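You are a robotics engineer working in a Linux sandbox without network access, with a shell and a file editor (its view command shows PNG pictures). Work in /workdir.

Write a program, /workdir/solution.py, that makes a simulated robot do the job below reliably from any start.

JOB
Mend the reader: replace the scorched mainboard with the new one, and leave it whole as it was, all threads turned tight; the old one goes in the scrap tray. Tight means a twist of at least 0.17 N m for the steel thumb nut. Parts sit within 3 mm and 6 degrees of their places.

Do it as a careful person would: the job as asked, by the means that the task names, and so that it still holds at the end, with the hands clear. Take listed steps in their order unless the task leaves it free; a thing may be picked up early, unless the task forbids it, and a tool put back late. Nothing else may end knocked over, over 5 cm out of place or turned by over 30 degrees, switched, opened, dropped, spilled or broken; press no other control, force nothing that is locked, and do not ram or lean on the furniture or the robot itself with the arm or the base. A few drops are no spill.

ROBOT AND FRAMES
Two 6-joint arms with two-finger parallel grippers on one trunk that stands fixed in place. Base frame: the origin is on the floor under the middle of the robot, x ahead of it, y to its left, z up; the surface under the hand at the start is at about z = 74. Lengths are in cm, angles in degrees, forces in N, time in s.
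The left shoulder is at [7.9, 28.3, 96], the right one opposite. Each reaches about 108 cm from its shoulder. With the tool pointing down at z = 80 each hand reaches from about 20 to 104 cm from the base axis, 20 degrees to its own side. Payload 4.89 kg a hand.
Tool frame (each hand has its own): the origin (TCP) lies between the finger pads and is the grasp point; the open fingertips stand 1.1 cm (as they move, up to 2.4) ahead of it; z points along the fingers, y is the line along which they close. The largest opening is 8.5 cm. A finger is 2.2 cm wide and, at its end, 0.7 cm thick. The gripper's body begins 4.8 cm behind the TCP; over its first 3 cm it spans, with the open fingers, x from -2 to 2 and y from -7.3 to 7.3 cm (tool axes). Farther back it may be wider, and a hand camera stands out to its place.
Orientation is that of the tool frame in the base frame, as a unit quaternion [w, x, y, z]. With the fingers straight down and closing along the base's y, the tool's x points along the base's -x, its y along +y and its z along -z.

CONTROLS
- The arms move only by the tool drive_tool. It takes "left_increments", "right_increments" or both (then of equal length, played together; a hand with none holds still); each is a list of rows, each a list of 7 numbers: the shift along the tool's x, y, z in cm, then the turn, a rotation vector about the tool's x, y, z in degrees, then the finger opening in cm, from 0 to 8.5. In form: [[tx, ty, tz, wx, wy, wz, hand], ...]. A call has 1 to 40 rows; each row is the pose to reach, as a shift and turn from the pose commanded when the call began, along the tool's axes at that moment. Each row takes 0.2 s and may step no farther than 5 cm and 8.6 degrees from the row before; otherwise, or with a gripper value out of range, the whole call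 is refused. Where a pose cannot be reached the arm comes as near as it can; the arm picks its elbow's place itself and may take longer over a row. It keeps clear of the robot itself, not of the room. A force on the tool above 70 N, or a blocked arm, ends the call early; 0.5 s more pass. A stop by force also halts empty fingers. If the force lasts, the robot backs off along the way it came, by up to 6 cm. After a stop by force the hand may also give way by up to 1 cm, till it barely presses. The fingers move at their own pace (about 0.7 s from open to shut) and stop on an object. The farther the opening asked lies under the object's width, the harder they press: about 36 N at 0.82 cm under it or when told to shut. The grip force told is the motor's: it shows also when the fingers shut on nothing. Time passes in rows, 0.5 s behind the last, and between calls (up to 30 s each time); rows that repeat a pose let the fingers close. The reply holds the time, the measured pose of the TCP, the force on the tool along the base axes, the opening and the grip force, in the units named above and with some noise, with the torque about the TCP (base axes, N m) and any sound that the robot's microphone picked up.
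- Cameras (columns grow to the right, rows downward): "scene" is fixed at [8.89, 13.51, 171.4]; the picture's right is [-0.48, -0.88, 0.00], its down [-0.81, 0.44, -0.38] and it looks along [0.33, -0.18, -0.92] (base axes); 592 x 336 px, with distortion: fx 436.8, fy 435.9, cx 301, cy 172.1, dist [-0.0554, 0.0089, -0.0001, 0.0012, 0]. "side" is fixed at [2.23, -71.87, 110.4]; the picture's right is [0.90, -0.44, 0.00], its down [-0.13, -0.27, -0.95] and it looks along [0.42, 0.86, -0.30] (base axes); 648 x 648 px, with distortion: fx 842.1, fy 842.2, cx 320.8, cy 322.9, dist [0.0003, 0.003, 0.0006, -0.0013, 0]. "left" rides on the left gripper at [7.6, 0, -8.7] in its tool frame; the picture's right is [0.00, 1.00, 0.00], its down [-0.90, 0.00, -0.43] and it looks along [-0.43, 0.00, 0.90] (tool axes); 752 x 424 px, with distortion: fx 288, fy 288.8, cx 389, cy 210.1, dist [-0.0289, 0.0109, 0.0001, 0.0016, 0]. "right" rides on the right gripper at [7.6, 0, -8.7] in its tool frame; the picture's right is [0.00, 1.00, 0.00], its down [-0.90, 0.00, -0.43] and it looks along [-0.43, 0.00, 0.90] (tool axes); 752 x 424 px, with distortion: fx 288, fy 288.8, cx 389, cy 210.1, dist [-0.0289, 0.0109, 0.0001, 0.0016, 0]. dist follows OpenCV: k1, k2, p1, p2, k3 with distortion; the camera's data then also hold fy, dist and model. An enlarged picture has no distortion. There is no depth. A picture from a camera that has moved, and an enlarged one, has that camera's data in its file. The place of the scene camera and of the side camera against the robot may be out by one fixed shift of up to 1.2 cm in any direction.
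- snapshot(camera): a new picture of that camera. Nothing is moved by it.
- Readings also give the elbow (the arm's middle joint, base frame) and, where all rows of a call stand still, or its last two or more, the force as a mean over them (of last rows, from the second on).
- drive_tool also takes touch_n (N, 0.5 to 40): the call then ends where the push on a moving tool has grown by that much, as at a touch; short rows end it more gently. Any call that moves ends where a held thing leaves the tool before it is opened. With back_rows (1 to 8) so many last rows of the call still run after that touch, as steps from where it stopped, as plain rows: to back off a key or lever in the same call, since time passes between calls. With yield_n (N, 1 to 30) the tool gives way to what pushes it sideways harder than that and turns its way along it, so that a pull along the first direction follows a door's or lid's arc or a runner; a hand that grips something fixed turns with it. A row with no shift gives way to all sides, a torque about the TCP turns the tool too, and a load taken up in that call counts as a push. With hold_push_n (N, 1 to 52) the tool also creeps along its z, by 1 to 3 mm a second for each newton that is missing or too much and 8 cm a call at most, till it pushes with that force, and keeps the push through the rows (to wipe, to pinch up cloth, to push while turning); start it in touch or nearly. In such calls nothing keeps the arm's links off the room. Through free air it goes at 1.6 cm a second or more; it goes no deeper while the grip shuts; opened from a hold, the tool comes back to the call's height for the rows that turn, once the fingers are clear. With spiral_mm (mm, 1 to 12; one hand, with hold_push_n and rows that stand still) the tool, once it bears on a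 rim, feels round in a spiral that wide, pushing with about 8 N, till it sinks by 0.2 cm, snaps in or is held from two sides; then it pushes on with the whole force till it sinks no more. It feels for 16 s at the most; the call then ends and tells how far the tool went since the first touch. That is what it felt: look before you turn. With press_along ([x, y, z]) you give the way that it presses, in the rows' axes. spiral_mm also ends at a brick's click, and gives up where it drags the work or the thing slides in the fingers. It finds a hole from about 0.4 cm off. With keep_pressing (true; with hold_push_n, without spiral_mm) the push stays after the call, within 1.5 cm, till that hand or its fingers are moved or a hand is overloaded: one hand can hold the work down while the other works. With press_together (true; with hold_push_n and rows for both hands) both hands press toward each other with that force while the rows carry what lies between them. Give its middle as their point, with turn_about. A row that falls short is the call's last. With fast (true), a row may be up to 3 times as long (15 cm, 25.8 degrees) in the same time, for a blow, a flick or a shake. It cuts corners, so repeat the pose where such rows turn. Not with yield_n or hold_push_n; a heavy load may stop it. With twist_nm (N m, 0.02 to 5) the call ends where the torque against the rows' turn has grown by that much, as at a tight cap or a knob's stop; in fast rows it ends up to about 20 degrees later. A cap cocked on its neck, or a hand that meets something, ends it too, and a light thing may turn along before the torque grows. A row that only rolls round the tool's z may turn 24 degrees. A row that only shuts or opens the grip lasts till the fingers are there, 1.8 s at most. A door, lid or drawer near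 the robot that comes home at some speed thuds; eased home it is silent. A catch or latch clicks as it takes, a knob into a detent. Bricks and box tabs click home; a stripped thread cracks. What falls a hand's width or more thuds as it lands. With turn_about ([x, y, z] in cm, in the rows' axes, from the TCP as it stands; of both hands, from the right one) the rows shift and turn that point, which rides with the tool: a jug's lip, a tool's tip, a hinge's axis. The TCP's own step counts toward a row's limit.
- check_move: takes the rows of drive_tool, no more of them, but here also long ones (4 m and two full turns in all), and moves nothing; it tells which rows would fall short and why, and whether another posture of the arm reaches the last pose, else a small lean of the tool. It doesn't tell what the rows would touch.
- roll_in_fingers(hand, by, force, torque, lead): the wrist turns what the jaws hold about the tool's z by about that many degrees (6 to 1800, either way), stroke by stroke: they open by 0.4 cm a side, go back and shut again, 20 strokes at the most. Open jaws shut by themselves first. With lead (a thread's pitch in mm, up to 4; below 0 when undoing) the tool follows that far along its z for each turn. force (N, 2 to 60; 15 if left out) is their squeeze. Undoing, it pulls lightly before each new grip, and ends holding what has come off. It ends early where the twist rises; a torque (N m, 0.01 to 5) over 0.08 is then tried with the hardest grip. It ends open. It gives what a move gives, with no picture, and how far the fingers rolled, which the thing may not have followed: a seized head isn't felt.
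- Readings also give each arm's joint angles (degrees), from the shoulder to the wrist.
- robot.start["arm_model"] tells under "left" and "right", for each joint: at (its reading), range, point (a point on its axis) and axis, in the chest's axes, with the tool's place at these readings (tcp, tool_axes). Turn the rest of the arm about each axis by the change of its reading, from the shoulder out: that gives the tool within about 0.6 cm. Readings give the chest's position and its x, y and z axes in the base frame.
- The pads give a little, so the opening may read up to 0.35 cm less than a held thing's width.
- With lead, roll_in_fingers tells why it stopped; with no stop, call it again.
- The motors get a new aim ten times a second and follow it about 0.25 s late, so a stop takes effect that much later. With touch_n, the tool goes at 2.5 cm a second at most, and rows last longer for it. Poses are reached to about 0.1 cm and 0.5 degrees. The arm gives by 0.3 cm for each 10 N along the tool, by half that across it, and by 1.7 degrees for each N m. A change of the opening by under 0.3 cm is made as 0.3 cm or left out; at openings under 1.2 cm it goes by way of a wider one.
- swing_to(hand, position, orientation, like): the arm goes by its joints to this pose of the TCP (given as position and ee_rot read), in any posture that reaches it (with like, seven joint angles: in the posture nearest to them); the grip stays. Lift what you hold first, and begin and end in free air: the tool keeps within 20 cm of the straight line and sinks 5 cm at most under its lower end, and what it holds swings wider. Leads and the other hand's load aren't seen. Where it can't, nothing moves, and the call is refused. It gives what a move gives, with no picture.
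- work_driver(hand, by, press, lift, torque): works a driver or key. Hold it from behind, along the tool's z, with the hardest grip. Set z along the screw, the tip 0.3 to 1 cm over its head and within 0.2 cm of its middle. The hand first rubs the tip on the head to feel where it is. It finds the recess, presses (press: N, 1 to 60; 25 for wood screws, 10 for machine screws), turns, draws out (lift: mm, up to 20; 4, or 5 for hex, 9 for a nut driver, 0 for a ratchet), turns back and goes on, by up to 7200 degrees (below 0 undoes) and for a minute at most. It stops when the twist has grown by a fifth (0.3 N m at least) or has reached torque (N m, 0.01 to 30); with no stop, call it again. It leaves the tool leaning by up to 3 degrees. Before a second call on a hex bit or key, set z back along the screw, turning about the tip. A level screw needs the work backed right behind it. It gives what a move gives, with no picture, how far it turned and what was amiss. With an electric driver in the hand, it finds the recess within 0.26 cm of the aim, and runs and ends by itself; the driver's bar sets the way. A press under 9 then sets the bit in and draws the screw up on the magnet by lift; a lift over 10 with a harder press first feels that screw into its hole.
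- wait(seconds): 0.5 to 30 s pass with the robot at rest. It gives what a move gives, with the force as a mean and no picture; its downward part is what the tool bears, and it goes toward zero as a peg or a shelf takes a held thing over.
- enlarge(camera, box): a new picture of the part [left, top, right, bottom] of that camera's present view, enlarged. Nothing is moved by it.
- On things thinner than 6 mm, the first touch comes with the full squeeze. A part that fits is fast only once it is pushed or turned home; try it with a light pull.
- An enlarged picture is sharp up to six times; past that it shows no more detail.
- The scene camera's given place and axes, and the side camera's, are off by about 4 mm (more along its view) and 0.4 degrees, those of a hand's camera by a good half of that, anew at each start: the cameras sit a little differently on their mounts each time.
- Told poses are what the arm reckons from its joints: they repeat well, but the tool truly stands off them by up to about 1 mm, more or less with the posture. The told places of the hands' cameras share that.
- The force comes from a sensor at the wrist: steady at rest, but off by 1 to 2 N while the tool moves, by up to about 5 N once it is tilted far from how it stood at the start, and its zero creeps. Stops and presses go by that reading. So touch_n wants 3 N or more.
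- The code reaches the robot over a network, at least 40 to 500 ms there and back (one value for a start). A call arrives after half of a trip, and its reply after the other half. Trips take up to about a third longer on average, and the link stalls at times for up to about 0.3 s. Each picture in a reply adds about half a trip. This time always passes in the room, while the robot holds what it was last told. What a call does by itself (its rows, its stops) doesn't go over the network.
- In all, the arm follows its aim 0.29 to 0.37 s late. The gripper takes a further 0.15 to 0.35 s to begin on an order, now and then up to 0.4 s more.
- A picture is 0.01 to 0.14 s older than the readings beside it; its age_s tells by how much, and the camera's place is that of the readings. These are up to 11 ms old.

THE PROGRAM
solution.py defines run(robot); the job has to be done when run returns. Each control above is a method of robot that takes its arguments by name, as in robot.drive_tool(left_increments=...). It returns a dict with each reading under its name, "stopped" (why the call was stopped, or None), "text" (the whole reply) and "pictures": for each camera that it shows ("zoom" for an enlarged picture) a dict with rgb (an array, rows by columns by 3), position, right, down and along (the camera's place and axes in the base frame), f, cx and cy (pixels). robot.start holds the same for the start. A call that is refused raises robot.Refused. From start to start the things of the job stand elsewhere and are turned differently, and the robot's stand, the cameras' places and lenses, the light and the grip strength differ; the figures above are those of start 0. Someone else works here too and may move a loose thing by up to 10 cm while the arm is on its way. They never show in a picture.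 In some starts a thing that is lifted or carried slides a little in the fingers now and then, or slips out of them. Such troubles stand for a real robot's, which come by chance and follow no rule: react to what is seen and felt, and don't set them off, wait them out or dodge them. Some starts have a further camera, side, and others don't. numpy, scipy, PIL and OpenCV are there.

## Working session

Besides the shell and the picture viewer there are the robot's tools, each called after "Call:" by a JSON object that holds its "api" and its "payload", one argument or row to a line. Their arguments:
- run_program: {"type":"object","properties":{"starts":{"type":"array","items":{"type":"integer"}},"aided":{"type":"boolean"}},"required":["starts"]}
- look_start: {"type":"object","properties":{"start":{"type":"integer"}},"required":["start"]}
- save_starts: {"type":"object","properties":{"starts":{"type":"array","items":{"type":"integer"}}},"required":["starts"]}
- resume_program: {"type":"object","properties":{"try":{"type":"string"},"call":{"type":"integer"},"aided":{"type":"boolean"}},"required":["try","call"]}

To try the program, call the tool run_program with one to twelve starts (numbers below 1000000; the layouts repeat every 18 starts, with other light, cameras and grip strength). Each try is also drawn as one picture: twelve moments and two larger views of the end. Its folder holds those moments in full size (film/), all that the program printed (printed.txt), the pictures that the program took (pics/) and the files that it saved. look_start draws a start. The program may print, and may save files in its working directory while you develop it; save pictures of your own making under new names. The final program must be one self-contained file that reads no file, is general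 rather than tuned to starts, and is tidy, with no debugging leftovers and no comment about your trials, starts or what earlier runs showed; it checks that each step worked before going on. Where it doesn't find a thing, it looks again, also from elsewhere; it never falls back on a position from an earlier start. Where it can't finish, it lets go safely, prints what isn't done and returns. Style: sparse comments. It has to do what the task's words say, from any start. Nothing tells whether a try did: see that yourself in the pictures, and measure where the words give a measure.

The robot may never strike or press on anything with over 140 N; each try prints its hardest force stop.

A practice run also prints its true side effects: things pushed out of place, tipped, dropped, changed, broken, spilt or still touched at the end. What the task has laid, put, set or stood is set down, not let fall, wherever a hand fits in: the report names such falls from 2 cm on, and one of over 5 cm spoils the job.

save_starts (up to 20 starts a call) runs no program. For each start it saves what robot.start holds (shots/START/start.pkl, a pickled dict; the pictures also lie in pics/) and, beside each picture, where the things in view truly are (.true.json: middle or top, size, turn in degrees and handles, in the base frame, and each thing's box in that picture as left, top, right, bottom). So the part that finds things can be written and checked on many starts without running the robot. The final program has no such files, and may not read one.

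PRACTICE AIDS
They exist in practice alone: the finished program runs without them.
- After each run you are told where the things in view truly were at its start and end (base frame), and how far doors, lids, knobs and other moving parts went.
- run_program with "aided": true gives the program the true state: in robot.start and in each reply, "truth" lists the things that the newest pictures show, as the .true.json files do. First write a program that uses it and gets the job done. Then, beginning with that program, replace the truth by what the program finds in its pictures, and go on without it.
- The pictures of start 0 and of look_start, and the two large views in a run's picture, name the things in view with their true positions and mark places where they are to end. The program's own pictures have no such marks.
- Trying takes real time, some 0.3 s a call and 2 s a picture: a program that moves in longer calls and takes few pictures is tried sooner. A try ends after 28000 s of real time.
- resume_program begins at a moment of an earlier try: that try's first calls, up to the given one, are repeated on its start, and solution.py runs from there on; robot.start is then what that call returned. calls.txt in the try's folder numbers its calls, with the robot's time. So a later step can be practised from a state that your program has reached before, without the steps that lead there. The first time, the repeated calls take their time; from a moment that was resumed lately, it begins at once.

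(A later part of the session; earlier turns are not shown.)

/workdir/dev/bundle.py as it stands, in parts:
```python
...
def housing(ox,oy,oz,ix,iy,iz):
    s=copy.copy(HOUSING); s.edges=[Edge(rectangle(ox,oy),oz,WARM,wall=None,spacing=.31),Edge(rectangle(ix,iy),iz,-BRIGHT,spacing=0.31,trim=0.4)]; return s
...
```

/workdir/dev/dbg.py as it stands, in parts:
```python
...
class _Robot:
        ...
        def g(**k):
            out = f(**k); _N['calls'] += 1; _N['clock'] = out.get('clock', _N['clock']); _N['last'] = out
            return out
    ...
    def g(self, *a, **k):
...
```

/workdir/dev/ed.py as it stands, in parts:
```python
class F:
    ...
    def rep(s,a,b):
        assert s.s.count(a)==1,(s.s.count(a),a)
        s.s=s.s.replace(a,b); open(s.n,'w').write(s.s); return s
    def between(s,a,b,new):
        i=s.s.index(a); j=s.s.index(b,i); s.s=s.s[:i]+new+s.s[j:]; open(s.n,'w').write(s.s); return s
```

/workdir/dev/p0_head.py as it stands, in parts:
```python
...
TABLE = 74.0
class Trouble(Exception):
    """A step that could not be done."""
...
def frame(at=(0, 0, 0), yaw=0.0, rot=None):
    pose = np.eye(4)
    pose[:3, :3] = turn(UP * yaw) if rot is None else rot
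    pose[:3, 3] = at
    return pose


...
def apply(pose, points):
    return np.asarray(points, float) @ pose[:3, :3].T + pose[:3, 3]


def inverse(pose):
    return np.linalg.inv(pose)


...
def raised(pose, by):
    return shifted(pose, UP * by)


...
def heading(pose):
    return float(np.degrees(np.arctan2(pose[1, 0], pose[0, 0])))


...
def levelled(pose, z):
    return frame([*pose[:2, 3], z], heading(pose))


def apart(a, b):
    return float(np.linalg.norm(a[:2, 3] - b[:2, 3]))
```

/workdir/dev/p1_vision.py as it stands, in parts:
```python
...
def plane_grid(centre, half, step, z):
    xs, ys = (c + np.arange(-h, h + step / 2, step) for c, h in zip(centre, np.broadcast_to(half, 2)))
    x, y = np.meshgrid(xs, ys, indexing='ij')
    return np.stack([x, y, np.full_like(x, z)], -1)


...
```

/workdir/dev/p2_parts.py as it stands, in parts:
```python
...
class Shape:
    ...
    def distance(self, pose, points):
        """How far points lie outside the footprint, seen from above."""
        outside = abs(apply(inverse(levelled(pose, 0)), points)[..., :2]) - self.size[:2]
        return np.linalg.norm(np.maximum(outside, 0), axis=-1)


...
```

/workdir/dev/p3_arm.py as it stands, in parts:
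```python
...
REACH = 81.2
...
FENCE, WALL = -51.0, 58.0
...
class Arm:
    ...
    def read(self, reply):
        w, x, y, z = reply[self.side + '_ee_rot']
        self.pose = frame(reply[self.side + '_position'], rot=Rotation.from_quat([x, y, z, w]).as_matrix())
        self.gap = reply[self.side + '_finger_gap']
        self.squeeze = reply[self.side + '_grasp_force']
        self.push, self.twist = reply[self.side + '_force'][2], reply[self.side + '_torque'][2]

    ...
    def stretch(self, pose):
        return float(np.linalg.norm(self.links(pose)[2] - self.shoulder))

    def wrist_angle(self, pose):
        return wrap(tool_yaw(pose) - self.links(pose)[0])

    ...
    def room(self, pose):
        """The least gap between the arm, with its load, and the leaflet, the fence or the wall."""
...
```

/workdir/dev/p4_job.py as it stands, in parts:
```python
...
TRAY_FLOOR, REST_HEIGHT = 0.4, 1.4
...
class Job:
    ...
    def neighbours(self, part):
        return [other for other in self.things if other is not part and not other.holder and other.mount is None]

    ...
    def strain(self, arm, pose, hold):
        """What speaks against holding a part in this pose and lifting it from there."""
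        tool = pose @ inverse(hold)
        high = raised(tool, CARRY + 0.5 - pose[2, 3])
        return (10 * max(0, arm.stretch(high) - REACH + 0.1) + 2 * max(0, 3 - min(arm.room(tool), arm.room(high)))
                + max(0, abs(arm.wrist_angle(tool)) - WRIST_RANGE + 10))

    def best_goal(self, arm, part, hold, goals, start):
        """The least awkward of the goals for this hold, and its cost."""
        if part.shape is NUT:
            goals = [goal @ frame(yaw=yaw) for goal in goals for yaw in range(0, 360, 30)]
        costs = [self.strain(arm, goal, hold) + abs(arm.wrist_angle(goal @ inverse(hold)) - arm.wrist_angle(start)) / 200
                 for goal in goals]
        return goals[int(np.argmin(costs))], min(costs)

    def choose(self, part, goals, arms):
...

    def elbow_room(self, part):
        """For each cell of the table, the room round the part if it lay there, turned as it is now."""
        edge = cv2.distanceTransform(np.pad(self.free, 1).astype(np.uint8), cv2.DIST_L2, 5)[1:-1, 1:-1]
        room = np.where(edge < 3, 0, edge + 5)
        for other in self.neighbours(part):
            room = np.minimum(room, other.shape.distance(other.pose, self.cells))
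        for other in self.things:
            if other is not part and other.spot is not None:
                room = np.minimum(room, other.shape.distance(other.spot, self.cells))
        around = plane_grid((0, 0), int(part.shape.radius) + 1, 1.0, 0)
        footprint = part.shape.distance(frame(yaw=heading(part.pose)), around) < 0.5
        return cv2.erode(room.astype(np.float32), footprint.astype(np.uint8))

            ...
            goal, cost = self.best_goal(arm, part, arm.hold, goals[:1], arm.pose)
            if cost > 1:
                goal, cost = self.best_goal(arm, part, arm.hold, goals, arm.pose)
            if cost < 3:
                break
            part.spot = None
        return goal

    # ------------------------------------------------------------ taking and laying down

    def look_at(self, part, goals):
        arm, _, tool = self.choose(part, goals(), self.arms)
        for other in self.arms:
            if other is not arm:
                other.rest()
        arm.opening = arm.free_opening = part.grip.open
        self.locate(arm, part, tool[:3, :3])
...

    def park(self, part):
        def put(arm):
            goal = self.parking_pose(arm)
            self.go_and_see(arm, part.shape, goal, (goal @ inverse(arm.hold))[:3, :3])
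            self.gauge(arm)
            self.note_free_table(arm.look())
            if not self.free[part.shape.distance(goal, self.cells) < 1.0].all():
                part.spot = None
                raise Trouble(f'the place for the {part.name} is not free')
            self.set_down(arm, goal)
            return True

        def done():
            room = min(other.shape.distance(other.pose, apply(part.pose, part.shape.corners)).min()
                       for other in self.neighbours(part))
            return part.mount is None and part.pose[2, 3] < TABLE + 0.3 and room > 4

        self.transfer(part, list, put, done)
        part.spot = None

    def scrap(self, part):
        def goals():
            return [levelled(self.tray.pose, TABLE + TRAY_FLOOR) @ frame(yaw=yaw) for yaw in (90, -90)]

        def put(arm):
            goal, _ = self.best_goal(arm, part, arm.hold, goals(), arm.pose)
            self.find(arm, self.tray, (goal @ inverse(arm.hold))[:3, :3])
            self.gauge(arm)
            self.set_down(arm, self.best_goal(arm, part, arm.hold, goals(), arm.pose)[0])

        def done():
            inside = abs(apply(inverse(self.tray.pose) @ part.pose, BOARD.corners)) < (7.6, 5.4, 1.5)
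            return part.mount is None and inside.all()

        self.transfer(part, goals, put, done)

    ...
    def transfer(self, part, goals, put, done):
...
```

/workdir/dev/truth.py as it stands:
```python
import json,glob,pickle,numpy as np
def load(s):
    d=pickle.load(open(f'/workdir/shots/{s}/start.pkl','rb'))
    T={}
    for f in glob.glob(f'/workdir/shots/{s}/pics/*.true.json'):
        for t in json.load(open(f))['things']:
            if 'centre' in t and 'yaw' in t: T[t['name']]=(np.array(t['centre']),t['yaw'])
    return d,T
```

```bash
cd /workdir/dev && sed -n 478,650p p4_job.py; cat dbg.py mock.py build.py ed.py
```

```text
        level = levelled(frame(arm.pose[:3, 3]), arm.pose[2, 3])
        angles = np.linspace(0, 4 * np.pi, 25)[1:]
        size = np.minimum(np.sin(angles / 4) * 2, 1)
        poses = [shifted(level, radius * s * np.array([np.cos(a), np.sin(a), 0]))
                 @ frame(yaw=5 * radius * s * np.sin(1.5 * a)) @ frame(rot=arm.pose[:3, :3]) for a, s in zip(angles, size)]
        arm.follow(poses, **arm.press_options(8))

    def withdraw(self):
        for arm in self.arms:
            if not arm.load and arm.opening < arm.free_opening:
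                arm.set_fingers(arm.free_opening)
            arm.travel(arm.pose)

    def lay_aside(self, arm):
        part = arm.load
        self.set_down(arm, self.parking_pose(arm))
        part.spot = None

    def persist(self, step):
        """Repeat a step till it tells that it is done."""
        troubles = 0
        for _ in range(2 * ATTEMPTS):
            try:
                if troubles:
                    self.withdraw()
                if step(troubles):
                    return
            except Trouble as trouble:
                troubles += 1
                if troubles == ATTEMPTS:
                    raise
                print(f'Trying again: {trouble}.')
        raise Trouble('the part did not stay where it was put')

    def transfer(self, part, goals, put, done):
        def step(troubles):
            if part.holder and troubles % 3 == 2:
                self.lay_aside(part.holder)
            if not part.holder:
                arm = self.look_at(part, goals)
                if done():
                    return True
                self.pick(arm, part, goals)
            return put(part.holder)

        self.persist(step)

    # ------------------------------------------------------------ the thumb nuts

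    def regrip(self, arm, nut, wrist, height):
        """Open, roll to this wrist angle and shut again on the nut, which stands at this height."""
        angle = arm.wrist_angle(arm.pose) - wrist
        sink = arm.pose[2, 3] - (TABLE + height + NUT_TCP)
        count = int(abs(angle) / 23.5) + 1
        shares = [0] + [k / count for k in range(1, count + 1)] + [1, 1]
        rows = [[0, 0, sink * share, 0, 0, angle * share, NUT_GRIP.open] for share in shares]
        rows[-1][6] = arm.opening = NUT_GRIP.shut
        arm.drive(rows)
        if not arm.grips(nut):
            raise Trouble(f'the fingers did not get hold of the {nut.name}')

    def unscrew(self, arm, nut):
        height = float(np.clip(nut.pose[2, 3] - TABLE, NUT_SEAT, THREAD_TOP))
        for stroke in range(11):
            self.regrip(arm, nut, -STROKE, height)
            if stroke == 0 and height < NUT_SEAT + 0.25:
                arm.roll(-35, 2.5, **arm.press_options(10))
                self.regrip(arm, nut, -STROKE, height)
            lead = PITCH * 2 * STROKE / 360
            arm.roll(-2 * STROKE, 23.5, -lead)
            height = min(height + lead, THREAD_TOP)
            nut.mount = frame((*nut.seat[:2, 3], height))
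            if height > THREAD_TOP - 0.1 and not arm.feel(raised(arm.pose, 0.5), 0.1, 3):
                nut.pose = frame(arm.pose[:3, 3] - UP * NUT_TCP)
                return
        raise Trouble(f'the {nut.name} did not come off')

    def turn_tight(self, arm, nut, height):
        """Turn in small steps and read the twist at rest, bearing down so that the housing stays put."""
        arm.set_fingers(NUT_GRIP.open)
        slack = arm.twist
        self.regrip(arm, nut, arm.wrist_angle(arm.pose) % 90, height)
        twists = [0.0]
        while len(twists) < 25 and arm.pose[2, 3] > TABLE + height + NUT_TCP - 0.35:
            arm.roll(2, 2, GIVE * (np.clip(60 * twists[-1], 3, 10) - arm.push))
            twists.append(arm.twist - slack)
            if min(twists[-2:]) > TIGHT:
                return True
        return np.sort(twists)[-3:].min() > TIGHT - 0.04

    def screw_down(self, arm, nut):
        height = float(np.clip(nut.pose[2, 3] - TABLE, NUT_SEAT, THREAD_TOP))
        for _ in range(11):
            self.regrip(arm, nut, STROKE, height)
            before = arm.pose[2, 3]
            met = arm.roll(2 * STROKE, 23.5 if height > NUT_SEAT + 0.2 else 9.0, twist_nm=0.1, **arm.press_options(4))
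            height = float(np.clip(height + arm.pose[2, 3] - before, NUT_SEAT, THREAD_TOP))
            nut.mount = frame((*nut.seat[:2, 3], height))
            if met and self.turn_tight(arm, nut, height):
                return
        raise Trouble(f'the {nut.name} did not become tight')

    def fasten(self, nut):
        def goals():
            return [nut.pose]

        def step(troubles):
            if nut.mount is None:
                self.fit(nut)
            arm = self.look_at(nut, goals)
            if nut.mount is None:
                return False
            self.reach_round(arm, nut, goals)
            self.screw_down(arm, nut)
            self.withdraw()
            nut.mount = frame((*nut.seat[:2, 3], NUT_SEAT))
            self.look_at(nut, goals)
            if abs(nut.pose[2, 3] - TABLE - NUT_SEAT) > 0.25:
                self.park(nut)
                raise Trouble(f'the {nut.name} stuck before it was down')
            return True

        self.persist(step)

    # ------------------------------------------------------------ the whole

    def prepare(self):
        def step(troubles):
            self.survey()
            for part in (self.cover, self.bar, *self.nuts):
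                self.reserve_spot(part)
            return True

        self.persist(step)

    def steps(self):
        taken_off = (*self.nuts, self.cover, self.bar)
        return ([('find the parts', self.prepare)]
                + [(f'take off the {part.name}', partial(self.park, part)) for part in taken_off]
                + [('put the scorched board in the scrap tray', partial(self.scrap, self.old))]
                + [(f'fit the {part.name}', partial(self.fit, part)) for part in (self.new, self.bar, self.cover)]
                + [(f'screw the {nut.name} tight', partial(self.fasten, nut)) for nut in self.nuts])

    def stand_clear(self):
        for arm in self.arms:
            for _ in range(3):
                try:
                    self.withdraw()
                    if arm.load:
                        self.lay_aside(arm)
                    arm.rest()
                    break
                except Trouble as trouble:
                    print(f'While clearing the {arm.side} hand: {trouble}.')


def run(robot):
    job = Job(robot)
    steps = job.steps()
    try:
        while steps:
            steps[0][1]()
            steps.pop(0)
        print('The reader is mended: new board in, both nuts tight, the old board in the scrap tray.')
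    except Trouble as trouble:
        print(f'Stopped, as {trouble}. Not done: ' + '; '.join(name for name, _ in steps) + '.')
    job.stand_clear()


# ================================================================ DEBUG (not in the final build)
import pickle as _pk, time as _time, os as _os
_N = {'calls': 0, 'clock': 0.0, 'pic': 0}
_LOG = open('log.txt', 'w')
def _log(*a):
    print('[%4d %6.1f]' % (_N['calls'], _N['clock']), *a, file=_LOG, flush=True)
def _ps(p):
    return 'None' if p is None else '(%.2f %.2f %.2f y%.1f t%.1f)' % (*p[:3, 3], heading(p), tilt(p))
class _Robot:
    def __init__(s, r): s.r, s.start, s.Refused = r, r.start, r.Refused
    def __getattr__(s, n):
        f = getattr(s.r, n)
        def g(**k):
            out = f(**k); _N['calls'] += 1; _N['clock'] = out.get('clock', _N['clock']); _N['last'] = out
            return out
        return g
_drive = Arm.drive
def _d(self, rows, **o):
    try:
        return _drive(self, rows, **o)
    finally:
        r = _N.get('last', {})
        extra = [l for l in r.get('text', '').split('\n') if not l.startswith(('left', 'right', 'chest', 'clock', 'stop'))]
        _log('   ', self.side[0], len(rows), {k: v for k, v in o.items() if k != 'press_along'} or '', self.pose[:3, 3].round(2), 'w%.0f t%.1f' % (self.wrist_angle(self.pose), tilt(self.pose)), 'gap', self.gap, self.squeeze,
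             'F', r.get(self.side + '_force'), 'T', r.get(self.side + '_torque'), (r.get('stopped') or '')[:90], extra or '')
Arm.drive = _d
_refine = refine
def refine(views, shape, guess, freedom=LEVEL, reach=0.9):
    pose, share = _refine(views, shape, guess, freedom, reach)
    _log('      refine', 'level' if freedom is LEVEL else 'loose' if freedom is LOOSE else 'held', reach, _ps(pose), '%.2f' % share)
    _N['fit'] = (views[0], shape, pose)
    return pose, share
def _draw(tag, view, shape, pose):
    im = np.clip(view.rgb, 0, 255).astype('u1').copy()
    m = trace(view, shape, pose, 0.08)
    if len(m):
        for p, e, w, s in zip(view.project(apply(pose, m[:, :3])), misfit(view, m, pose), m[:, 8], m[:, 7]):
            cv2.circle(im, (int(p[0] * 16), int(p[1] * 16)), 20, (0, 255, 0) if abs(e) < max(0.045, 1 / s) and w > 0.4 else (255, 0, 0), -1, cv2.LINE_AA, 4)
    cv2.imwrite('v%04d_%s.jpg' % (_N['calls'], tag), im[..., ::-1])
_look = Arm.look
def _l(self, points=None, at_load=False):
    v = _look(self, points, at_load)
    _N['view'] = v
    return v
Arm.look = _l
def _keep(tag, view, guess, mount):
    d = dict(view.__dict__); d['rgb'] = cv2.imencode('.jpg', np.clip(view.rgb, 0, 255).astype('u1'), [1, 97])[1]
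    _pk.dump((d, guess), open('k%04d_%s.pkl' % (_N['calls'], tag), 'wb'))
def _wrapm(name, before=None, after=None):
    f = getattr(Job, name)
    def g(self, *a, **k):
        _log(name, *[getattr(x, 'name', getattr(x, 'side', '')) for x in a])
        if before: before(self, *a)
        try:
            out = f(self, *a, **k)
        except Trouble as t:
            _log('TROUBLE in', name, t)
            if name == 'gauge': _draw('gaugefail', *_N['fit'])
            raise
        if after: after(self, out, *a)
        return out
    setattr(Job, name, g)
def _am(self, out, arm, thing, guess):
    _log('   ->', thing.name, _ps(out), 'from', _ps(guess))
    tag = thing.name.split()[-1]
    _draw(tag + ('' if out is not None else '_none'), _N['view'], thing.shape, out if out is not None else _N['fit'][2]); _keep(tag, _N['view'], guess, arm.mount)
_wrapm('measure', after=_am)
def _bg(self, arm): _N['hold'] = arm.hold
def _ag(self, out, arm):
    d = inverse(_N['hold']) @ arm.hold
    _log('   -> hold change', d[:3, 3].round(2), rotvec(d[:3, :3]).round(1)); _draw('held', *_N['fit']); _keep('held' + arm.load.name.split()[-1], _N['view'], _N['view'].tool @ _N['hold'], arm.mount)
_wrapm('gauge', _bg, _ag)
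_wrapm('calibrate', after=lambda s, o, arm, t: _log('   -> mount', arm.mount.round(3), _ps(t.pose)))
_wrapm('survey', after=lambda s, o: _log('   ->', 'leaflet', _ps(s.leaflet), *[(t.name, _ps(t.pose)) for t in (s.cover, s.tray, s.new)]))
def _ar(s, o, p):
    _log('   ->', _ps(p.spot)); cv2.imwrite('free.png', cv2.resize(s.free[::-1, ::-1].astype('u1') * 255, None, fx=4, fy=4, interpolation=0))
_wrapm('reserve_spot', after=_ar)
_wrapm('choose', after=lambda s, o, *a: _log('   ->', o[0].side, o[1], o[2][:3, 3].round(2), 'w%.0f t%.0f' % (o[0].wrist_angle(o[2]), tilt(o[2])), 'stretch %.1f room %.1f' % (o[0].stretch(o[2]), o[0].room(o[2]))))
_wrapm('insert', before=lambda s, arm, tool: _log('   -> tool', tool[:3, 3].round(2)))
for _n in ('find', 'reach_round', 'pick', 'set_down', 'wiggle', 'unscrew', 'screw_down', 'turn_tight', 'lay_aside', 'withdraw', 'orient_boards', 'park', 'scrap', 'fit', 'fasten'):
    _wrapm(_n)
_search = search
def search(view, shape, centre, radius, z, count=3):
    out = _search(view, shape, centre, radius, z, count)
    _log('      search', radius, z, *['%s %.2f' % (_ps(p), s) for p, s in out])
    return out
def _state(job):
    return dict(things=[{k: v for k, v in t.__dict__.items() if k in ('pose', 'spot', 'seat', 'mount')} for t in job.things],
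                arms=[{k: v for k, v in a.__dict__.items() if k in ('mount', 'calibrated', 'gain', 'opening', 'free_opening')} for a in job.arms],
                leaflet=job.leaflet, free=job.free, pictures=job.robot.start['pictures'])
_steps = Job.steps
_sf = Arm.set_fingers
def _sf2(self, opening):
    if opening == BOARD_GRIP.shut:
        part = _N['part']
        for k in range(2):
            v = self.look(apply(part.pose, BOARD.corners * [1.15, 1.15, 1])); _log('grip test', k); refine([v], BOARD, part.pose, LOOSE, 0.3)
            if not k: _sf(self, opening)
    else: _sf(self, opening)
Arm.set_fingers = _sf2
_wrapm('pick', before=lambda s, arm, part, g: _N.update(part=part))
def _s(self):
    out = []
    for i, (name, f) in enumerate(_steps(self)):
        def g(i=i, name=name, f=f):
            if i:
                self.arms[0].read(self.robot.wait(seconds=0.5))
                _pk.dump(_state(self), open('state%d.pkl' % i, 'wb'))
            _log('=====', i, name); print('step', i, name, 'call', _N['calls'], 'clock', _N['clock'])
            f()
        out.append((name, g))
    if RESUME:
        st = _pk.load(open(RESUME[0] + '/state%d.pkl' % RESUME[1], 'rb'))
        for t, d in zip(self.things, st['things']): t.__dict__.update(d)
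        for a, d in zip(self.arms, st['arms']): a.__dict__.update(d); a.leaflet = st['leaflet']
        self.leaflet, self.free = st['leaflet'], st['free']
        out = out[RESUME[1]:]
    return out[:STOP]
Job.steps = _s
_run = run
def run(robot):
    r = _Robot(robot)
    if RESUME:
        r.start = dict(robot.start); r.start['pictures'] = _pk.load(open(RESUME[0] + '/state%d.pkl' % RESUME[1], 'rb'))['pictures']
    _run(r)
    print('calls', _N['calls'], 'clock', _N['clock'], 'cpu %.0f' % _time.process_time())
import sys,time
from truth import load
exec(''.join(open('/workdir/dev/%s.py'%n).read() for n in ('p0_head','p1_vision','p2_parts','p3_arm','p4_job')))
class Mock:
    class Refused(Exception): pass
    def __init__(s,start):
        s.start=start; s.r=dict(start); s.clock=0; s.job=None; s.minroom=99; s.maxstretch=0; s.maxw=0
    def snapshot(s,camera): return {'pictures':{camera:s.start['pictures'][camera]}}
    def drive_tool(s,left_increments=None,right_increments=None,**o):
        side='left' if left_increments else 'right'; rows=left_increments or right_increments
        arm=s.job.arms[side=='right']; assert 0<len(rows)<=40
        prev=np.zeros(6); w=arm.wrist_angle(arm.pose)
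        for r in rows:
            r=np.array(r[:6]); d=r-prev; pure=np.allclose(d[[0,1,3,4]],0)
            assert np.linalg.norm(d[:3])<=5 and np.linalg.norm(d[3:])<=(24 if pure else 8.6),(d,len(rows))
            prev=r; p=nudged(arm.pose,r)
            s.minroom=min(s.minroom,arm.room(p)); s.maxstretch=max(s.maxstretch,arm.stretch(p))
            w+=wrap(arm.wrist_angle(p)-w); s.maxw=max(s.maxw,abs(w))
        s.clock+=0.2*len(rows)+0.8
        q=Rotation.from_matrix(p[:3,:3]).as_quat()
        s.r[side+'_position']=p[:3,3]; s.r[side+'_ee_rot']=[q[3],*q[:3]]; s.r[side+'_finger_gap']=rows[-1][6]; s.r['stopped']=None
        return s.r
Arm.grips=lambda s,p:True
_f=Arm.feel
def feel(s,goal,step,force):
    up={0.12:0.9,0.15:0.3}.get(step,0); _f(s,raised(goal,up),step,force); return up>0
Arm.feel=feel
_r=Arm.roll
def roll(s,*a,**o): _r(s,*a,**o); return 'twist_nm' in o
Arm.roll=roll
Job.measure=lambda s,arm,t,g:g
Job.gauge=lambda s,arm:None
Job.turn_tight=lambda s,a,n,h:True
Job.orient_boards=lambda s,arm:None
fit_mount=lambda v,sh,g:(np.zeros(6),g,1)
_l=Arm.look
def look(s,points=None,at_load=False):
    v=_l(s); 
    if s.robot.clock>15: v.screens=[(np.eye(4),[((-999,)*3,(999,)*3)])]; v.sees=lambda p:np.zeros(p.shape[:-1],bool)
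    return v
Arm.look=look
_rr=Job.reach_round
def rr(s,arm,part,goals):
    _rr(s,arm,part,goals); s.note.append('%s:%s%d'%(part.name.split()[-1][:3],arm.side[0],tilt(arm.pose)+.5))
Job.reach_round=rr
ims=[]
for st in map(int,sys.argv[1:]):
    d,T=load(st); m=Mock(d); job=m.job=Job(m); job.note=[]; t=time.time()
    steps=job.steps(); steps[0][1](); spots=[(p.name.split()[-1],p.spot) for p in job.things if p.spot is not None]
    job.new.pose=levelled(frame(T['mainboard'][0],T['mainboard'][1]-90),75.4); job.tray.pose=levelled(frame(*T['scrap tray']),74); job.place_reader(frame(*T['yellow cover']))
    v=job.overview(); im=np.clip(v.rgb,0,255).astype('u1').copy()
    for p in job.things:
        if p.spot is not None: cv2.polylines(im,[v.project(apply(p.spot,p.shape.corners[::2])).astype('i')],True,(255,0,0),2)
    ims.append(cv2.resize(im,(390,222),interpolation=cv2.INTER_AREA))
    m.clock=16
    try:
        for n,f in steps[1:]: f()
        job.stand_clear()
    except Trouble as e: print('FAIL',n,e)
    print(st,'clock %.0f room %.1f stretch %.1f w %.0f cpu %.0f'%(m.clock,m.minroom,m.maxstretch,m.maxw,time.time()-t),*job.note)
while len(ims)%4: ims.append(ims[0]*0)
cv2.imwrite('/workdir/m.png',np.vstack([np.hstack(ims[i:i+4]) for i in range(0,len(ims),4)])[...,::-1])
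import sys
parts=''.join(open('/workdir/dev/%s.py'%n).read() for n in ('p0_head','p1_vision','p2_parts','p3_arm','p4_job'))
a=sys.argv[1:]
if a and a[0]=='final': open('/workdir/solution.py','w').write(parts)
else:
    o=dict(x.split('=') for x in a)
    res=(('/workdir/runs/'+o['run'],int(o['step'])) if 'run' in o else None)
    open('/workdir/solution.py','w').write(parts+'\nRESUME=%r\nSTOP=%s\n'%(res,o.get('stop','None'))+open('/workdir/dev/dbg.py').read())
class F:
    def __init__(s,n): s.n='/workdir/dev/'+n+'.py'; s.s=open(s.n).read()
    def rep(s,a,b):
        assert s.s.count(a)==1,(s.s.count(a),a)
        s.s=s.s.replace(a,b); open(s.n,'w').write(s.s); return s
    def between(s,a,b,new):
        i=s.s.index(a); j=s.s.index(b,i); s.s=s.s[:i]+new+s.s[j:]; open(s.n,'w').write(s.s); return s
```

View /workdir/start0/pics/000_scene.png

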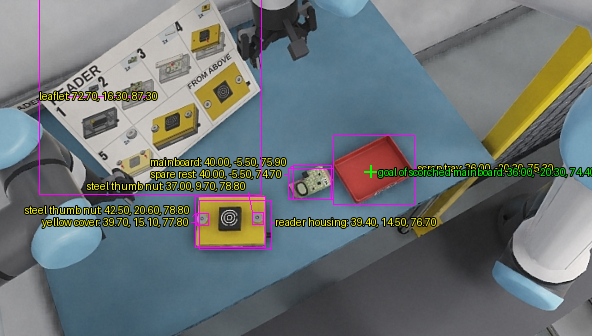

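```bash
cd /workdir/dev && cat > /tmp/dbgmock.py <<'E'
import sys
src=open('/workdir/dev/mock.py').read()
src=src.replace("ims=[]","""_pp=Job.parking_pose
def pp(s,arm):
    sp=arm.load.spot; g=_pp(s,arm); p=arm.load
    print('  park',p.name,None if sp is None else (sp[:2,3].round(1),round(heading(sp))),g[:2,3].round(1),round(heading(g)),'cost0 %.1f'%s.strain(arm,p.spot,arm.hold),'w %.0f'%arm.wrist_angle(p.spot@inverse(arm.hold)), 'room %.1f'%arm.room(p.spot@inverse(arm.hold)))
    return g
Job.parking_pose=pp
ims=[]""")
exec(src)
E
PYTHONPATH=. python /tmp/dbgmock.py 1 10 14
```

```text
Traceback (most recent call last):
  File "/tmp/dbgmock.py", line 10, in <module>
    exec(src)
    ~~~~^^^^^
  File "<string>", line 3, in <module>
  File "<string>", line 5, in <module>
ModuleNotFoundError: No module named 'cv2'
```

```bash
cd /workdir/dev && cat > /tmp/e.py <<'E'
from ed import F
f=F('p4_job')
f.between("    def elbow_room(self, part):","    # ------------------------------------------------------------ taking and laying down",'''    def elbow_room(self, part, yaw):
        """For each cell of the table, the room round the part if it lay there."""
        edge = cv2.distanceTransform(np.pad(self.free, 1).astype(np.uint8), cv2.DIST_L2, 5)[1:-1, 1:-1]
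        room = np.where(edge < 3, 0, edge + 5)
        for other in self.neighbours(part):
            room = np.minimum(room, other.shape.distance(other.pose, self.cells))
        for other in self.things:
            if other is not part and other.spot is not None:
                room = np.minimum(room, other.shape.distance(other.spot, self.cells))
        around = plane_grid((0, 0), int(part.shape.radius) + 1, 1.0, 0)
        footprint = part.shape.distance(frame(yaw=yaw), around) < 0.5
        return cv2.erode(room.astype(np.float32), footprint.astype(np.uint8))

    def free_spot(self, part, yaw):
        arm = part.holder or self.choose(part, [], self.arms)[0]
        hold = arm.hold if part.holder else part.grip.holds[0][0]
        room = self.elbow_room(part, yaw)
        way = self.cells - self.housing.pose[:3, 3]
        merit = np.minimum(room, 9) - 0.1 * np.linalg.norm(way, axis=-1) - 2.5 * (way[..., 1] * arm.sign < 0)
        merit -= 0.6 * np.maximum(self.cells[..., 1] - WALL + 27, 0)
        merit -= 0.4 * np.maximum(np.linalg.norm(self.cells - arm.shoulder, axis=-1) - REACH - 3, 0)
        behind = apply(inverse(self.leaflet), self.cells)[..., 1] > 4
        merit[(room < 2) | behind | (self.cells[..., 0] < 30) | (self.cells[..., 1] < -28)] = -np.inf
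        for index in np.argsort(-merit, axis=None)[:np.isfinite(merit).sum()]:
            spot = frame(self.cells.reshape(-1, 3)[index], yaw)
            tools = [raised(pose, 2) @ inverse(hold) for pose in both_ways(spot)]
            if all(30 < arm.stretch(tool) < REACH - 4 and arm.room(tool) > 5 for tool in tools):
                return spot
        return None

    def reserve_spot(self, part):
        """Find the part a place on the table; if room is short, take one that was kept for another."""
        for _ in range(2):
            for turned in (0, 90, 45, -45):
                part.spot = self.free_spot(part, heading(part.pose) + turned)
                if part.spot is not None:
                    return
            for other in self.things:
                other.spot = None
        raise Trouble(f'there is no free place for the {part.name}')

    def parking_pose(self, arm):
        part = arm.load
        part.pose = arm.pose @ arm.hold
        if part.spot is None or self.best_goal(arm, part, arm.hold, both_ways(part.spot), arm.pose)[1] > 3:
            self.reserve_spot(part)
        return self.best_goal(arm, part, arm.hold, both_ways(part.spot), arm.pose)[0]

''')
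f.rep("if not self.free[part.shape.distance(goal, self.cells) < 1.0].all():","if (~self.free[part.shape.distance(goal, self.cells) < 1.0]).sum() > 2:")
f.rep('''    def park(self, part):
        def put(arm):''','''    def park(self, part):
        def goals():
            return [] if part.spot is None else [part.spot]

        def put(arm):''')
f.rep("self.transfer(part, list, put, done)","self.transfer(part, goals, put, done)")
f.rep('''            return [levelled(self.tray.pose, TABLE + TRAY_FLOOR) @ frame(yaw=yaw) for yaw in (90, -90)]''','''            return both_ways(levelled(self.tray.pose, TABLE + TRAY_FLOOR) @ frame(yaw=90))''')
F('p0_head').rep('''def apart(a, b):''','''def both_ways(pose):
    return [pose, pose @ frame(yaw=180)]


def apart(a, b):''')
E
cp /tmp/e.py e.py && python e.py && python mock.py $(seq 0 17)
```

```text
0 clock 509 room 2.8 stretch 70.4 w 160 cpu 7 nut:l0 nut:l0 cov:r0 bar:l0 boa:r0 boa:r0 bar:l0 cov:l0 nut:l0 nut:l0 nut:l0 nut:l0
1 clock 517 room 3.3 stretch 71.1 w 160 cpu 7 nut:l0 nut:l0 cov:r0 bar:l0 boa:r0 boa:r0 bar:l0 cov:l0 nut:l0 nut:l0 nut:l0 nut:l0
2 clock 507 room 3.8 stretch 65.2 w 160 cpu 6 nut:l0 nut:l0 cov:l0 bar:l0 boa:r0 boa:r0 bar:l0 cov:l0 nut:l0 nut:l0 nut:l0 nut:l0
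3 clock 514 room 1.4 stretch 77.3 w 160 cpu 8 nut:l0 nut:l0 cov:l0 bar:l0 boa:r0 boa:r0 bar:l0 cov:l0 nut:l0 nut:l0 nut:l0 nut:l0
4 clock 519 room 2.8 stretch 60.3 w 160 cpu 8 nut:l0 nut:l0 cov:l0 bar:l0 boa:r0 boa:r0 bar:l0 cov:l0 nut:l0 nut:l0 nut:l0 nut:l0
5 clock 495 room 2.5 stretch 56.4 w 160 cpu 8 nut:l0 nut:l0 cov:l0 bar:l0 boa:r0 boa:r0 bar:l0 cov:l0 nut:l0 nut:l0 nut:l0 nut:l0
6 clock 504 room 1.7 stretch 77.4 w 160 cpu 8 nut:l0 nut:l0 cov:l0 bar:l0 boa:r0 boa:r0 bar:l0 cov:l0 nut:l0 nut:l0 nut:l0 nut:l0
7 clock 506 room 3.8 stretch 72.1 w 160 cpu 8 nut:l0 nut:l0 cov:l8 bar:l0 boa:r0 boa:r0 bar:l0 cov:l0 nut:l0 nut:l0 nut:l0 nut:l0
8 clock 533 room 3.4 stretch 76.7 w 160 cpu 7 nut:l0 nut:l0 cov:l8 bar:l0 boa:r0 boa:r0 bar:l0 cov:l8 nut:l0 nut:l0 nut:l0 nut:l0
9 clock 528 room 2.8 stretch 73.0 w 161 cpu 7 nut:l0 nut:l0 cov:l24 bar:l0 boa:r0 boa:r0 bar:l0 cov:l0 nut:l0 nut:l0 nut:l0 nut:l0
10 clock 511 room 4.3 stretch 75.5 w 160 cpu 7 nut:l0 nut:l0 cov:r0 bar:l0 boa:r0 boa:r0 bar:l0 cov:l0 nut:l0 nut:l0 nut:l0 nut:l0
11 clock 520 room 1.7 stretch 81.2 w 160 cpu 7 nut:l0 nut:l0 cov:l0 bar:l0 boa:r0 boa:r16 bar:l0 cov:l0 nut:l0 nut:l0 nut:l0 nut:l0
12 clock 505 room 0.3 stretch 63.9 w 160 cpu 7 nut:l0 nut:l0 cov:l0 bar:l0 boa:r0 boa:r0 bar:l0 cov:l0 nut:l0 nut:l0 nut:l0 nut:l0
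13 clock 555 room 1.0 stretch 79.9 w 160 cpu 7 nut:l0 nut:l0 cov:r16 bar:l0 boa:r0 boa:r0 bar:l0 cov:r16 nut:l0 nut:l0 nut:l0 nut:l0
14 clock 501 room 3.3 stretch 72.8 w 160 cpu 7 nut:l0 nut:l0 cov:l8 bar:l0 boa:r0 boa:r0 bar:l0 cov:l0 nut:l0 nut:l0 nut:l0 nut:l0
15 clock 549 room 4.3 stretch 81.2 w 167 cpu 8 nut:l0 nut:r0 cov:l0 bar:l0 boa:r0 boa:r0 bar:l0 cov:l0 nut:l0 nut:l0 nut:l12 nut:r0
16 clock 528 room 3.1 stretch 70.8 w 160 cpu 7 nut:l0 nut:l0 cov:l0 bar:l0 boa:r0 boa:r0 bar:l0 cov:l0 nut:l0 nut:l0 nut:l0 nut:l0
17 clock 527 room 1.3 stretch 79.8 w 174 cpu 7 nut:l0 nut:l0 cov:l0 bar:l0 boa:r0 boa:r0 bar:l0 cov:l0 nut:l0 nut:l0 nut:l0 nut:l0
```

```bash
cd /workdir/dev && python - <<'E'
from ed import F
F('p4_job').rep("return [] if part.spot is None else [part.spot]","return [] if part.spot is None else both_ways(part.spot)")
E
python mock.py $(seq 0 17)
```

```text
0 clock 503 room 2.8 stretch 70.6 w 160 cpu 8 nut:l0 nut:l0 cov:l0 bar:l0 boa:r0 boa:r0 bar:l0 cov:l0 nut:l0 nut:l0 nut:l0 nut:l0
1 clock 507 room 3.3 stretch 69.3 w 160 cpu 8 nut:l0 nut:l0 cov:l0 bar:l0 boa:r0 boa:r0 bar:l0 cov:l0 nut:l0 nut:l0 nut:l0 nut:l0
2 clock 498 room 3.8 stretch 65.2 w 160 cpu 7 nut:l0 nut:l0 cov:l0 bar:l0 boa:r0 boa:r0 bar:l0 cov:l0 nut:l0 nut:l0 nut:l0 nut:l0
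3 clock 514 room 1.4 stretch 77.3 w 160 cpu 7 nut:l0 nut:l0 cov:l0 bar:l0 boa:r0 boa:r0 bar:l0 cov:l0 nut:l0 nut:l0 nut:l0 nut:l0
4 clock 498 room 3.6 stretch 60.3 w 160 cpu 7 nut:l0 nut:l0 cov:l0 bar:l0 boa:r0 boa:r0 bar:l0 cov:l0 nut:l0 nut:l0 nut:l0 nut:l0
5 clock 495 room 2.5 stretch 56.4 w 160 cpu 8 nut:l0 nut:l0 cov:l0 bar:l0 boa:r0 boa:r0 bar:l0 cov:l0 nut:l0 nut:l0 nut:l0 nut:l0
6 clock 504 room 1.7 stretch 77.4 w 160 cpu 8 nut:l0 nut:l0 cov:l0 bar:l0 boa:r0 boa:r0 bar:l0 cov:l0 nut:l0 nut:l0 nut:l0 nut:l0
7 clock 505 room 3.8 stretch 72.1 w 160 cpu 8 nut:l0 nut:l0 cov:l0 bar:l0 boa:r0 boa:r0 bar:l0 cov:l0 nut:l0 nut:l0 nut:l0 nut:l0
8 clock 503 room 3.4 stretch 74.8 w 160 cpu 8 nut:l0 nut:l0 cov:l0 bar:l0 boa:r0 boa:r0 bar:l0 cov:l0 nut:l0 nut:l0 nut:l0 nut:l0
9 clock 520 room 2.8 stretch 73.0 w 161 cpu 8 nut:l0 nut:l0 cov:l0 bar:l0 boa:r0 boa:r0 bar:l0 cov:l0 nut:l0 nut:l0 nut:l0 nut:l0
10 clock 502 room 4.3 stretch 74.3 w 160 cpu 8 nut:l0 nut:l0 cov:l0 bar:l0 boa:r0 boa:r0 bar:l0 cov:l0 nut:l0 nut:l0 nut:l0 nut:l0
11 clock 520 room 1.7 stretch 81.2 w 160 cpu 8 nut:l0 nut:l0 cov:l0 bar:l0 boa:r0 boa:r16 bar:l0 cov:l0 nut:l0 nut:l0 nut:l0 nut:l0
12 clock 505 room 0.3 stretch 63.9 w 160 cpu 8 nut:l0 nut:l0 cov:l0 bar:l0 boa:r0 boa:r0 bar:l0 cov:l0 nut:l0 nut:l0 nut:l0 nut:l0
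13 clock 507 room 1.0 stretch 69.4 w 160 cpu 8 nut:l0 nut:l0 cov:l0 bar:l0 boa:r0 boa:r0 bar:l0 cov:l0 nut:l0 nut:l0 nut:l0 nut:l0
14 clock 501 room 3.6 stretch 72.8 w 160 cpu 8 nut:l0 nut:l0 cov:l0 bar:l0 boa:r0 boa:r0 bar:l0 cov:l0 nut:l0 nut:l0 nut:l0 nut:l0
15 clock 529 room 4.3 stretch 81.2 w 160 cpu 8 nut:l0 nut:r0 cov:l0 bar:l0 boa:r0 boa:r0 bar:l0 cov:l0 nut:l0 nut:l0 nut:l12 nut:r0
16 clock 506 room 2.9 stretch 70.8 w 160 cpu 8 nut:l0 nut:l0 cov:l0 bar:l0 boa:r0 boa:r0 bar:l0 cov:l0 nut:l0 nut:l0 nut:l0 nut:l0
17 clock 502 room 1.3 stretch 79.8 w 160 cpu 8 nut:l0 nut:l0 cov:l0 bar:l0 boa:r0 boa:r0 bar:l0 cov:l0 nut:l0 nut:l0 nut:l0 nut:l0
```

View /workdir/m.png

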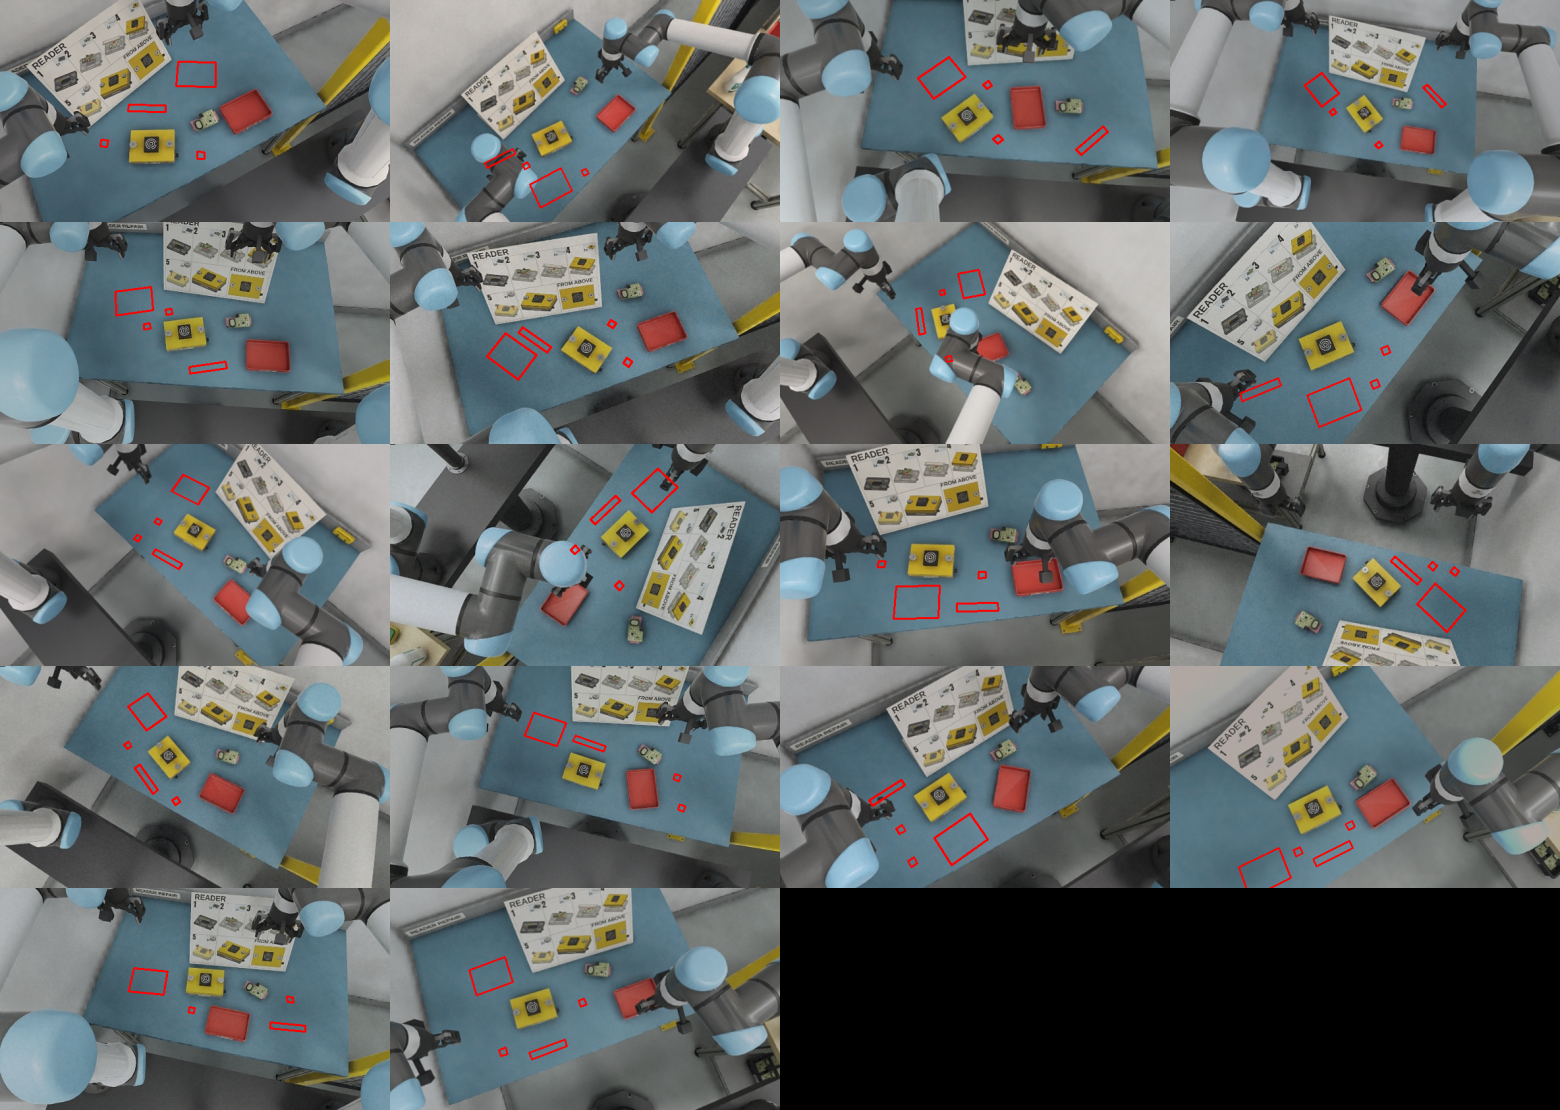

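```bash
cd /workdir/dev && python build.py
```

```text
(no output)
```

Call:
{"api": "run_program", "payload": {
  "starts": [56,65]
}}

```text
start 56: the program ran to its end; ended at 1191 s after 473 calls; force stops 0; side effects: none; picture: runs/018_start56/film.png
truly, at the start (base frame, cm): reader housing middle [37.2, 19.5, 76.7], turned -48.0 degrees; mainboard middle [44.4, -17.4, 75.9], turned 1.0 degrees; yellow cover middle [36.7, 20.0, 77.8], turned -48.0 degrees; steel thumb nut middle [32.7, 24.5, 78.8], turned -48.0 degrees; steel thumb nut middle [40.8, 15.5, 78.8], turned -48.0 degrees; scrap tray top [42.8, -1.7, 74.4], turned -173.0 degrees; leaflet middle [71.9, 2.4, 87.3], turned -82.0 degrees; scrap tray middle [42.8, -1.7, 75.3], turned -173.0 degrees; spare rest middle [44.4, -17.4, 74.7], turned -89.0 degrees
truly, at the end (base frame, cm): reader housing middle [37.2, 18.7, 76.7], turned -48.0 degrees; mainboard middle [36.8, 19.2, 76.1], turned 42.0 degrees; yellow cover middle [36.8, 19.2, 77.8], turned -48.0 degrees; steel thumb nut middle [32.7, 23.8, 78.8], turned 76.0 degrees; steel thumb nut middle [40.9, 14.7, 78.8], turned 89.0 degrees; scorched mainboard middle [42.7, -1.8, 74.9], turned 8.0 degrees; scrap tray top [42.8, -1.7, 74.4], turned -173.0 degrees; spare rest middle [44.4, -17.4, 74.7], turned -89.0 degrees; scrap tray middle [42.8, -1.7, 75.3], turned -173.0 degrees
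step 0 find the parts call 0 clock 0.0
step 1 take off the first thumb nut call 6 clock 16.3
step 2 take off the second thumb nut call 49 clock 149.4
step 3 take off the cover call 86 clock 266.7
step 4 take off the clamp bar call 103 clock 304.0
step 5 put the scorched board in the scrap tray call 123 clock 343.0
step 6 fit the new board call 157 clock 410.9
step 7 fit the clamp bar call 182 clock 459.2
step 8 fit the cover call 205 clock 507.0
step 9 screw the first thumb nut tight call 227 clock 554.5
Trying again: the first thumb nut stuck before it was down.
step 10 screw the second thumb nut tight call 398 clock 1006.4
Trying again: the second thumb nut is no longer where it was.
The reader is mended: new board in, both nuts tight, the old board in the scrap tray.
calls 473 clock 1190.3 cpu 21

start 65: the program ran to its end; ended at 503 s after 230 calls; force stops 0; side effects: none; picture: runs/018_start65/film.png
truly, at the start (base frame, cm): reader housing middle [77.8, 0.9, 76.7], turned -123.0 degrees; mainboard middle [98.6, -20.1, 75.9], turned -16.0 degrees; yellow cover middle [78.2, 1.5, 77.8], turned -123.0 degrees; steel thumb nut middle [81.4, 6.6, 78.8], turned -123.0 degrees; steel thumb nut middle [74.9, -3.7, 78.8], turned -123.0 degrees; scrap tray top [76.0, -20.3, 74.4], turned -90.0 degrees; scrap tray middle [76.0, -20.3, 75.3], turned -90.0 degrees; leaflet middle [103.4, 12.7, 87.3], turned -86.0 degrees
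truly, at the end (base frame, cm): reader housing middle [77.9, 0.3, 76.7], turned -121.0 degrees; mainboard middle [98.6, -20.1, 75.9], turned -16.0 degrees; white clamp bar middle [71.1, 13.1, 74.4], turned -120.0 degrees; yellow cover middle [78.0, 29.1, 75.8], turned -120.0 degrees; steel thumb nut middle [79.1, 15.1, 74.7], turned -20.0 degrees; steel thumb nut middle [85.1, 15.1, 74.7], turned -27.0 degrees; scorched mainboard middle [78.6, -10.6, 76.1], turned -100.0 degrees; scrap tray top [76.0, -20.3, 74.4], turned -90.0 degrees; spray bottle middle [43.0, -68.0, 93.5], turned -110.0 degrees; scrap tray middle [76.0, -20.3, 75.3], turned -90.0 degrees
step 0 find the parts call 0 clock 0.0
step 1 take off the first thumb nut call 6 clock 15.0
step 2 take off the second thumb nut call 49 clock 136.6
Trying again: the place for the second thumb nut is not free.
step 3 take off the cover call 91 clock 248.5
step 4 take off the clamp bar call 110 clock 287.5
Trying again: the place for the clamp bar is not free.
step 5 put the scorched board in the scrap tray call 135 clock 328.0
Trying again: the scorched board slipped from the fingers.
Trying again: the fingers met something on the way to the scorched board.
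Trying again: the fingers met something on the way to the scorched board.
Trying again: the fingers met something on the way to the scorched board.
Trying again: the fingers met something on the way to the scorched board.
Trying again: the fingers met something on the way to the scorched board.
Stopped, as the fingers met something on the way to the scorched board. Not done: put the scorched board in the scrap tray; fit the new board; fit the clamp bar; fit the cover; screw the first thumb nut tight; screw the second thumb nut tight.
calls 230 clock 502.7 cpu 16
```

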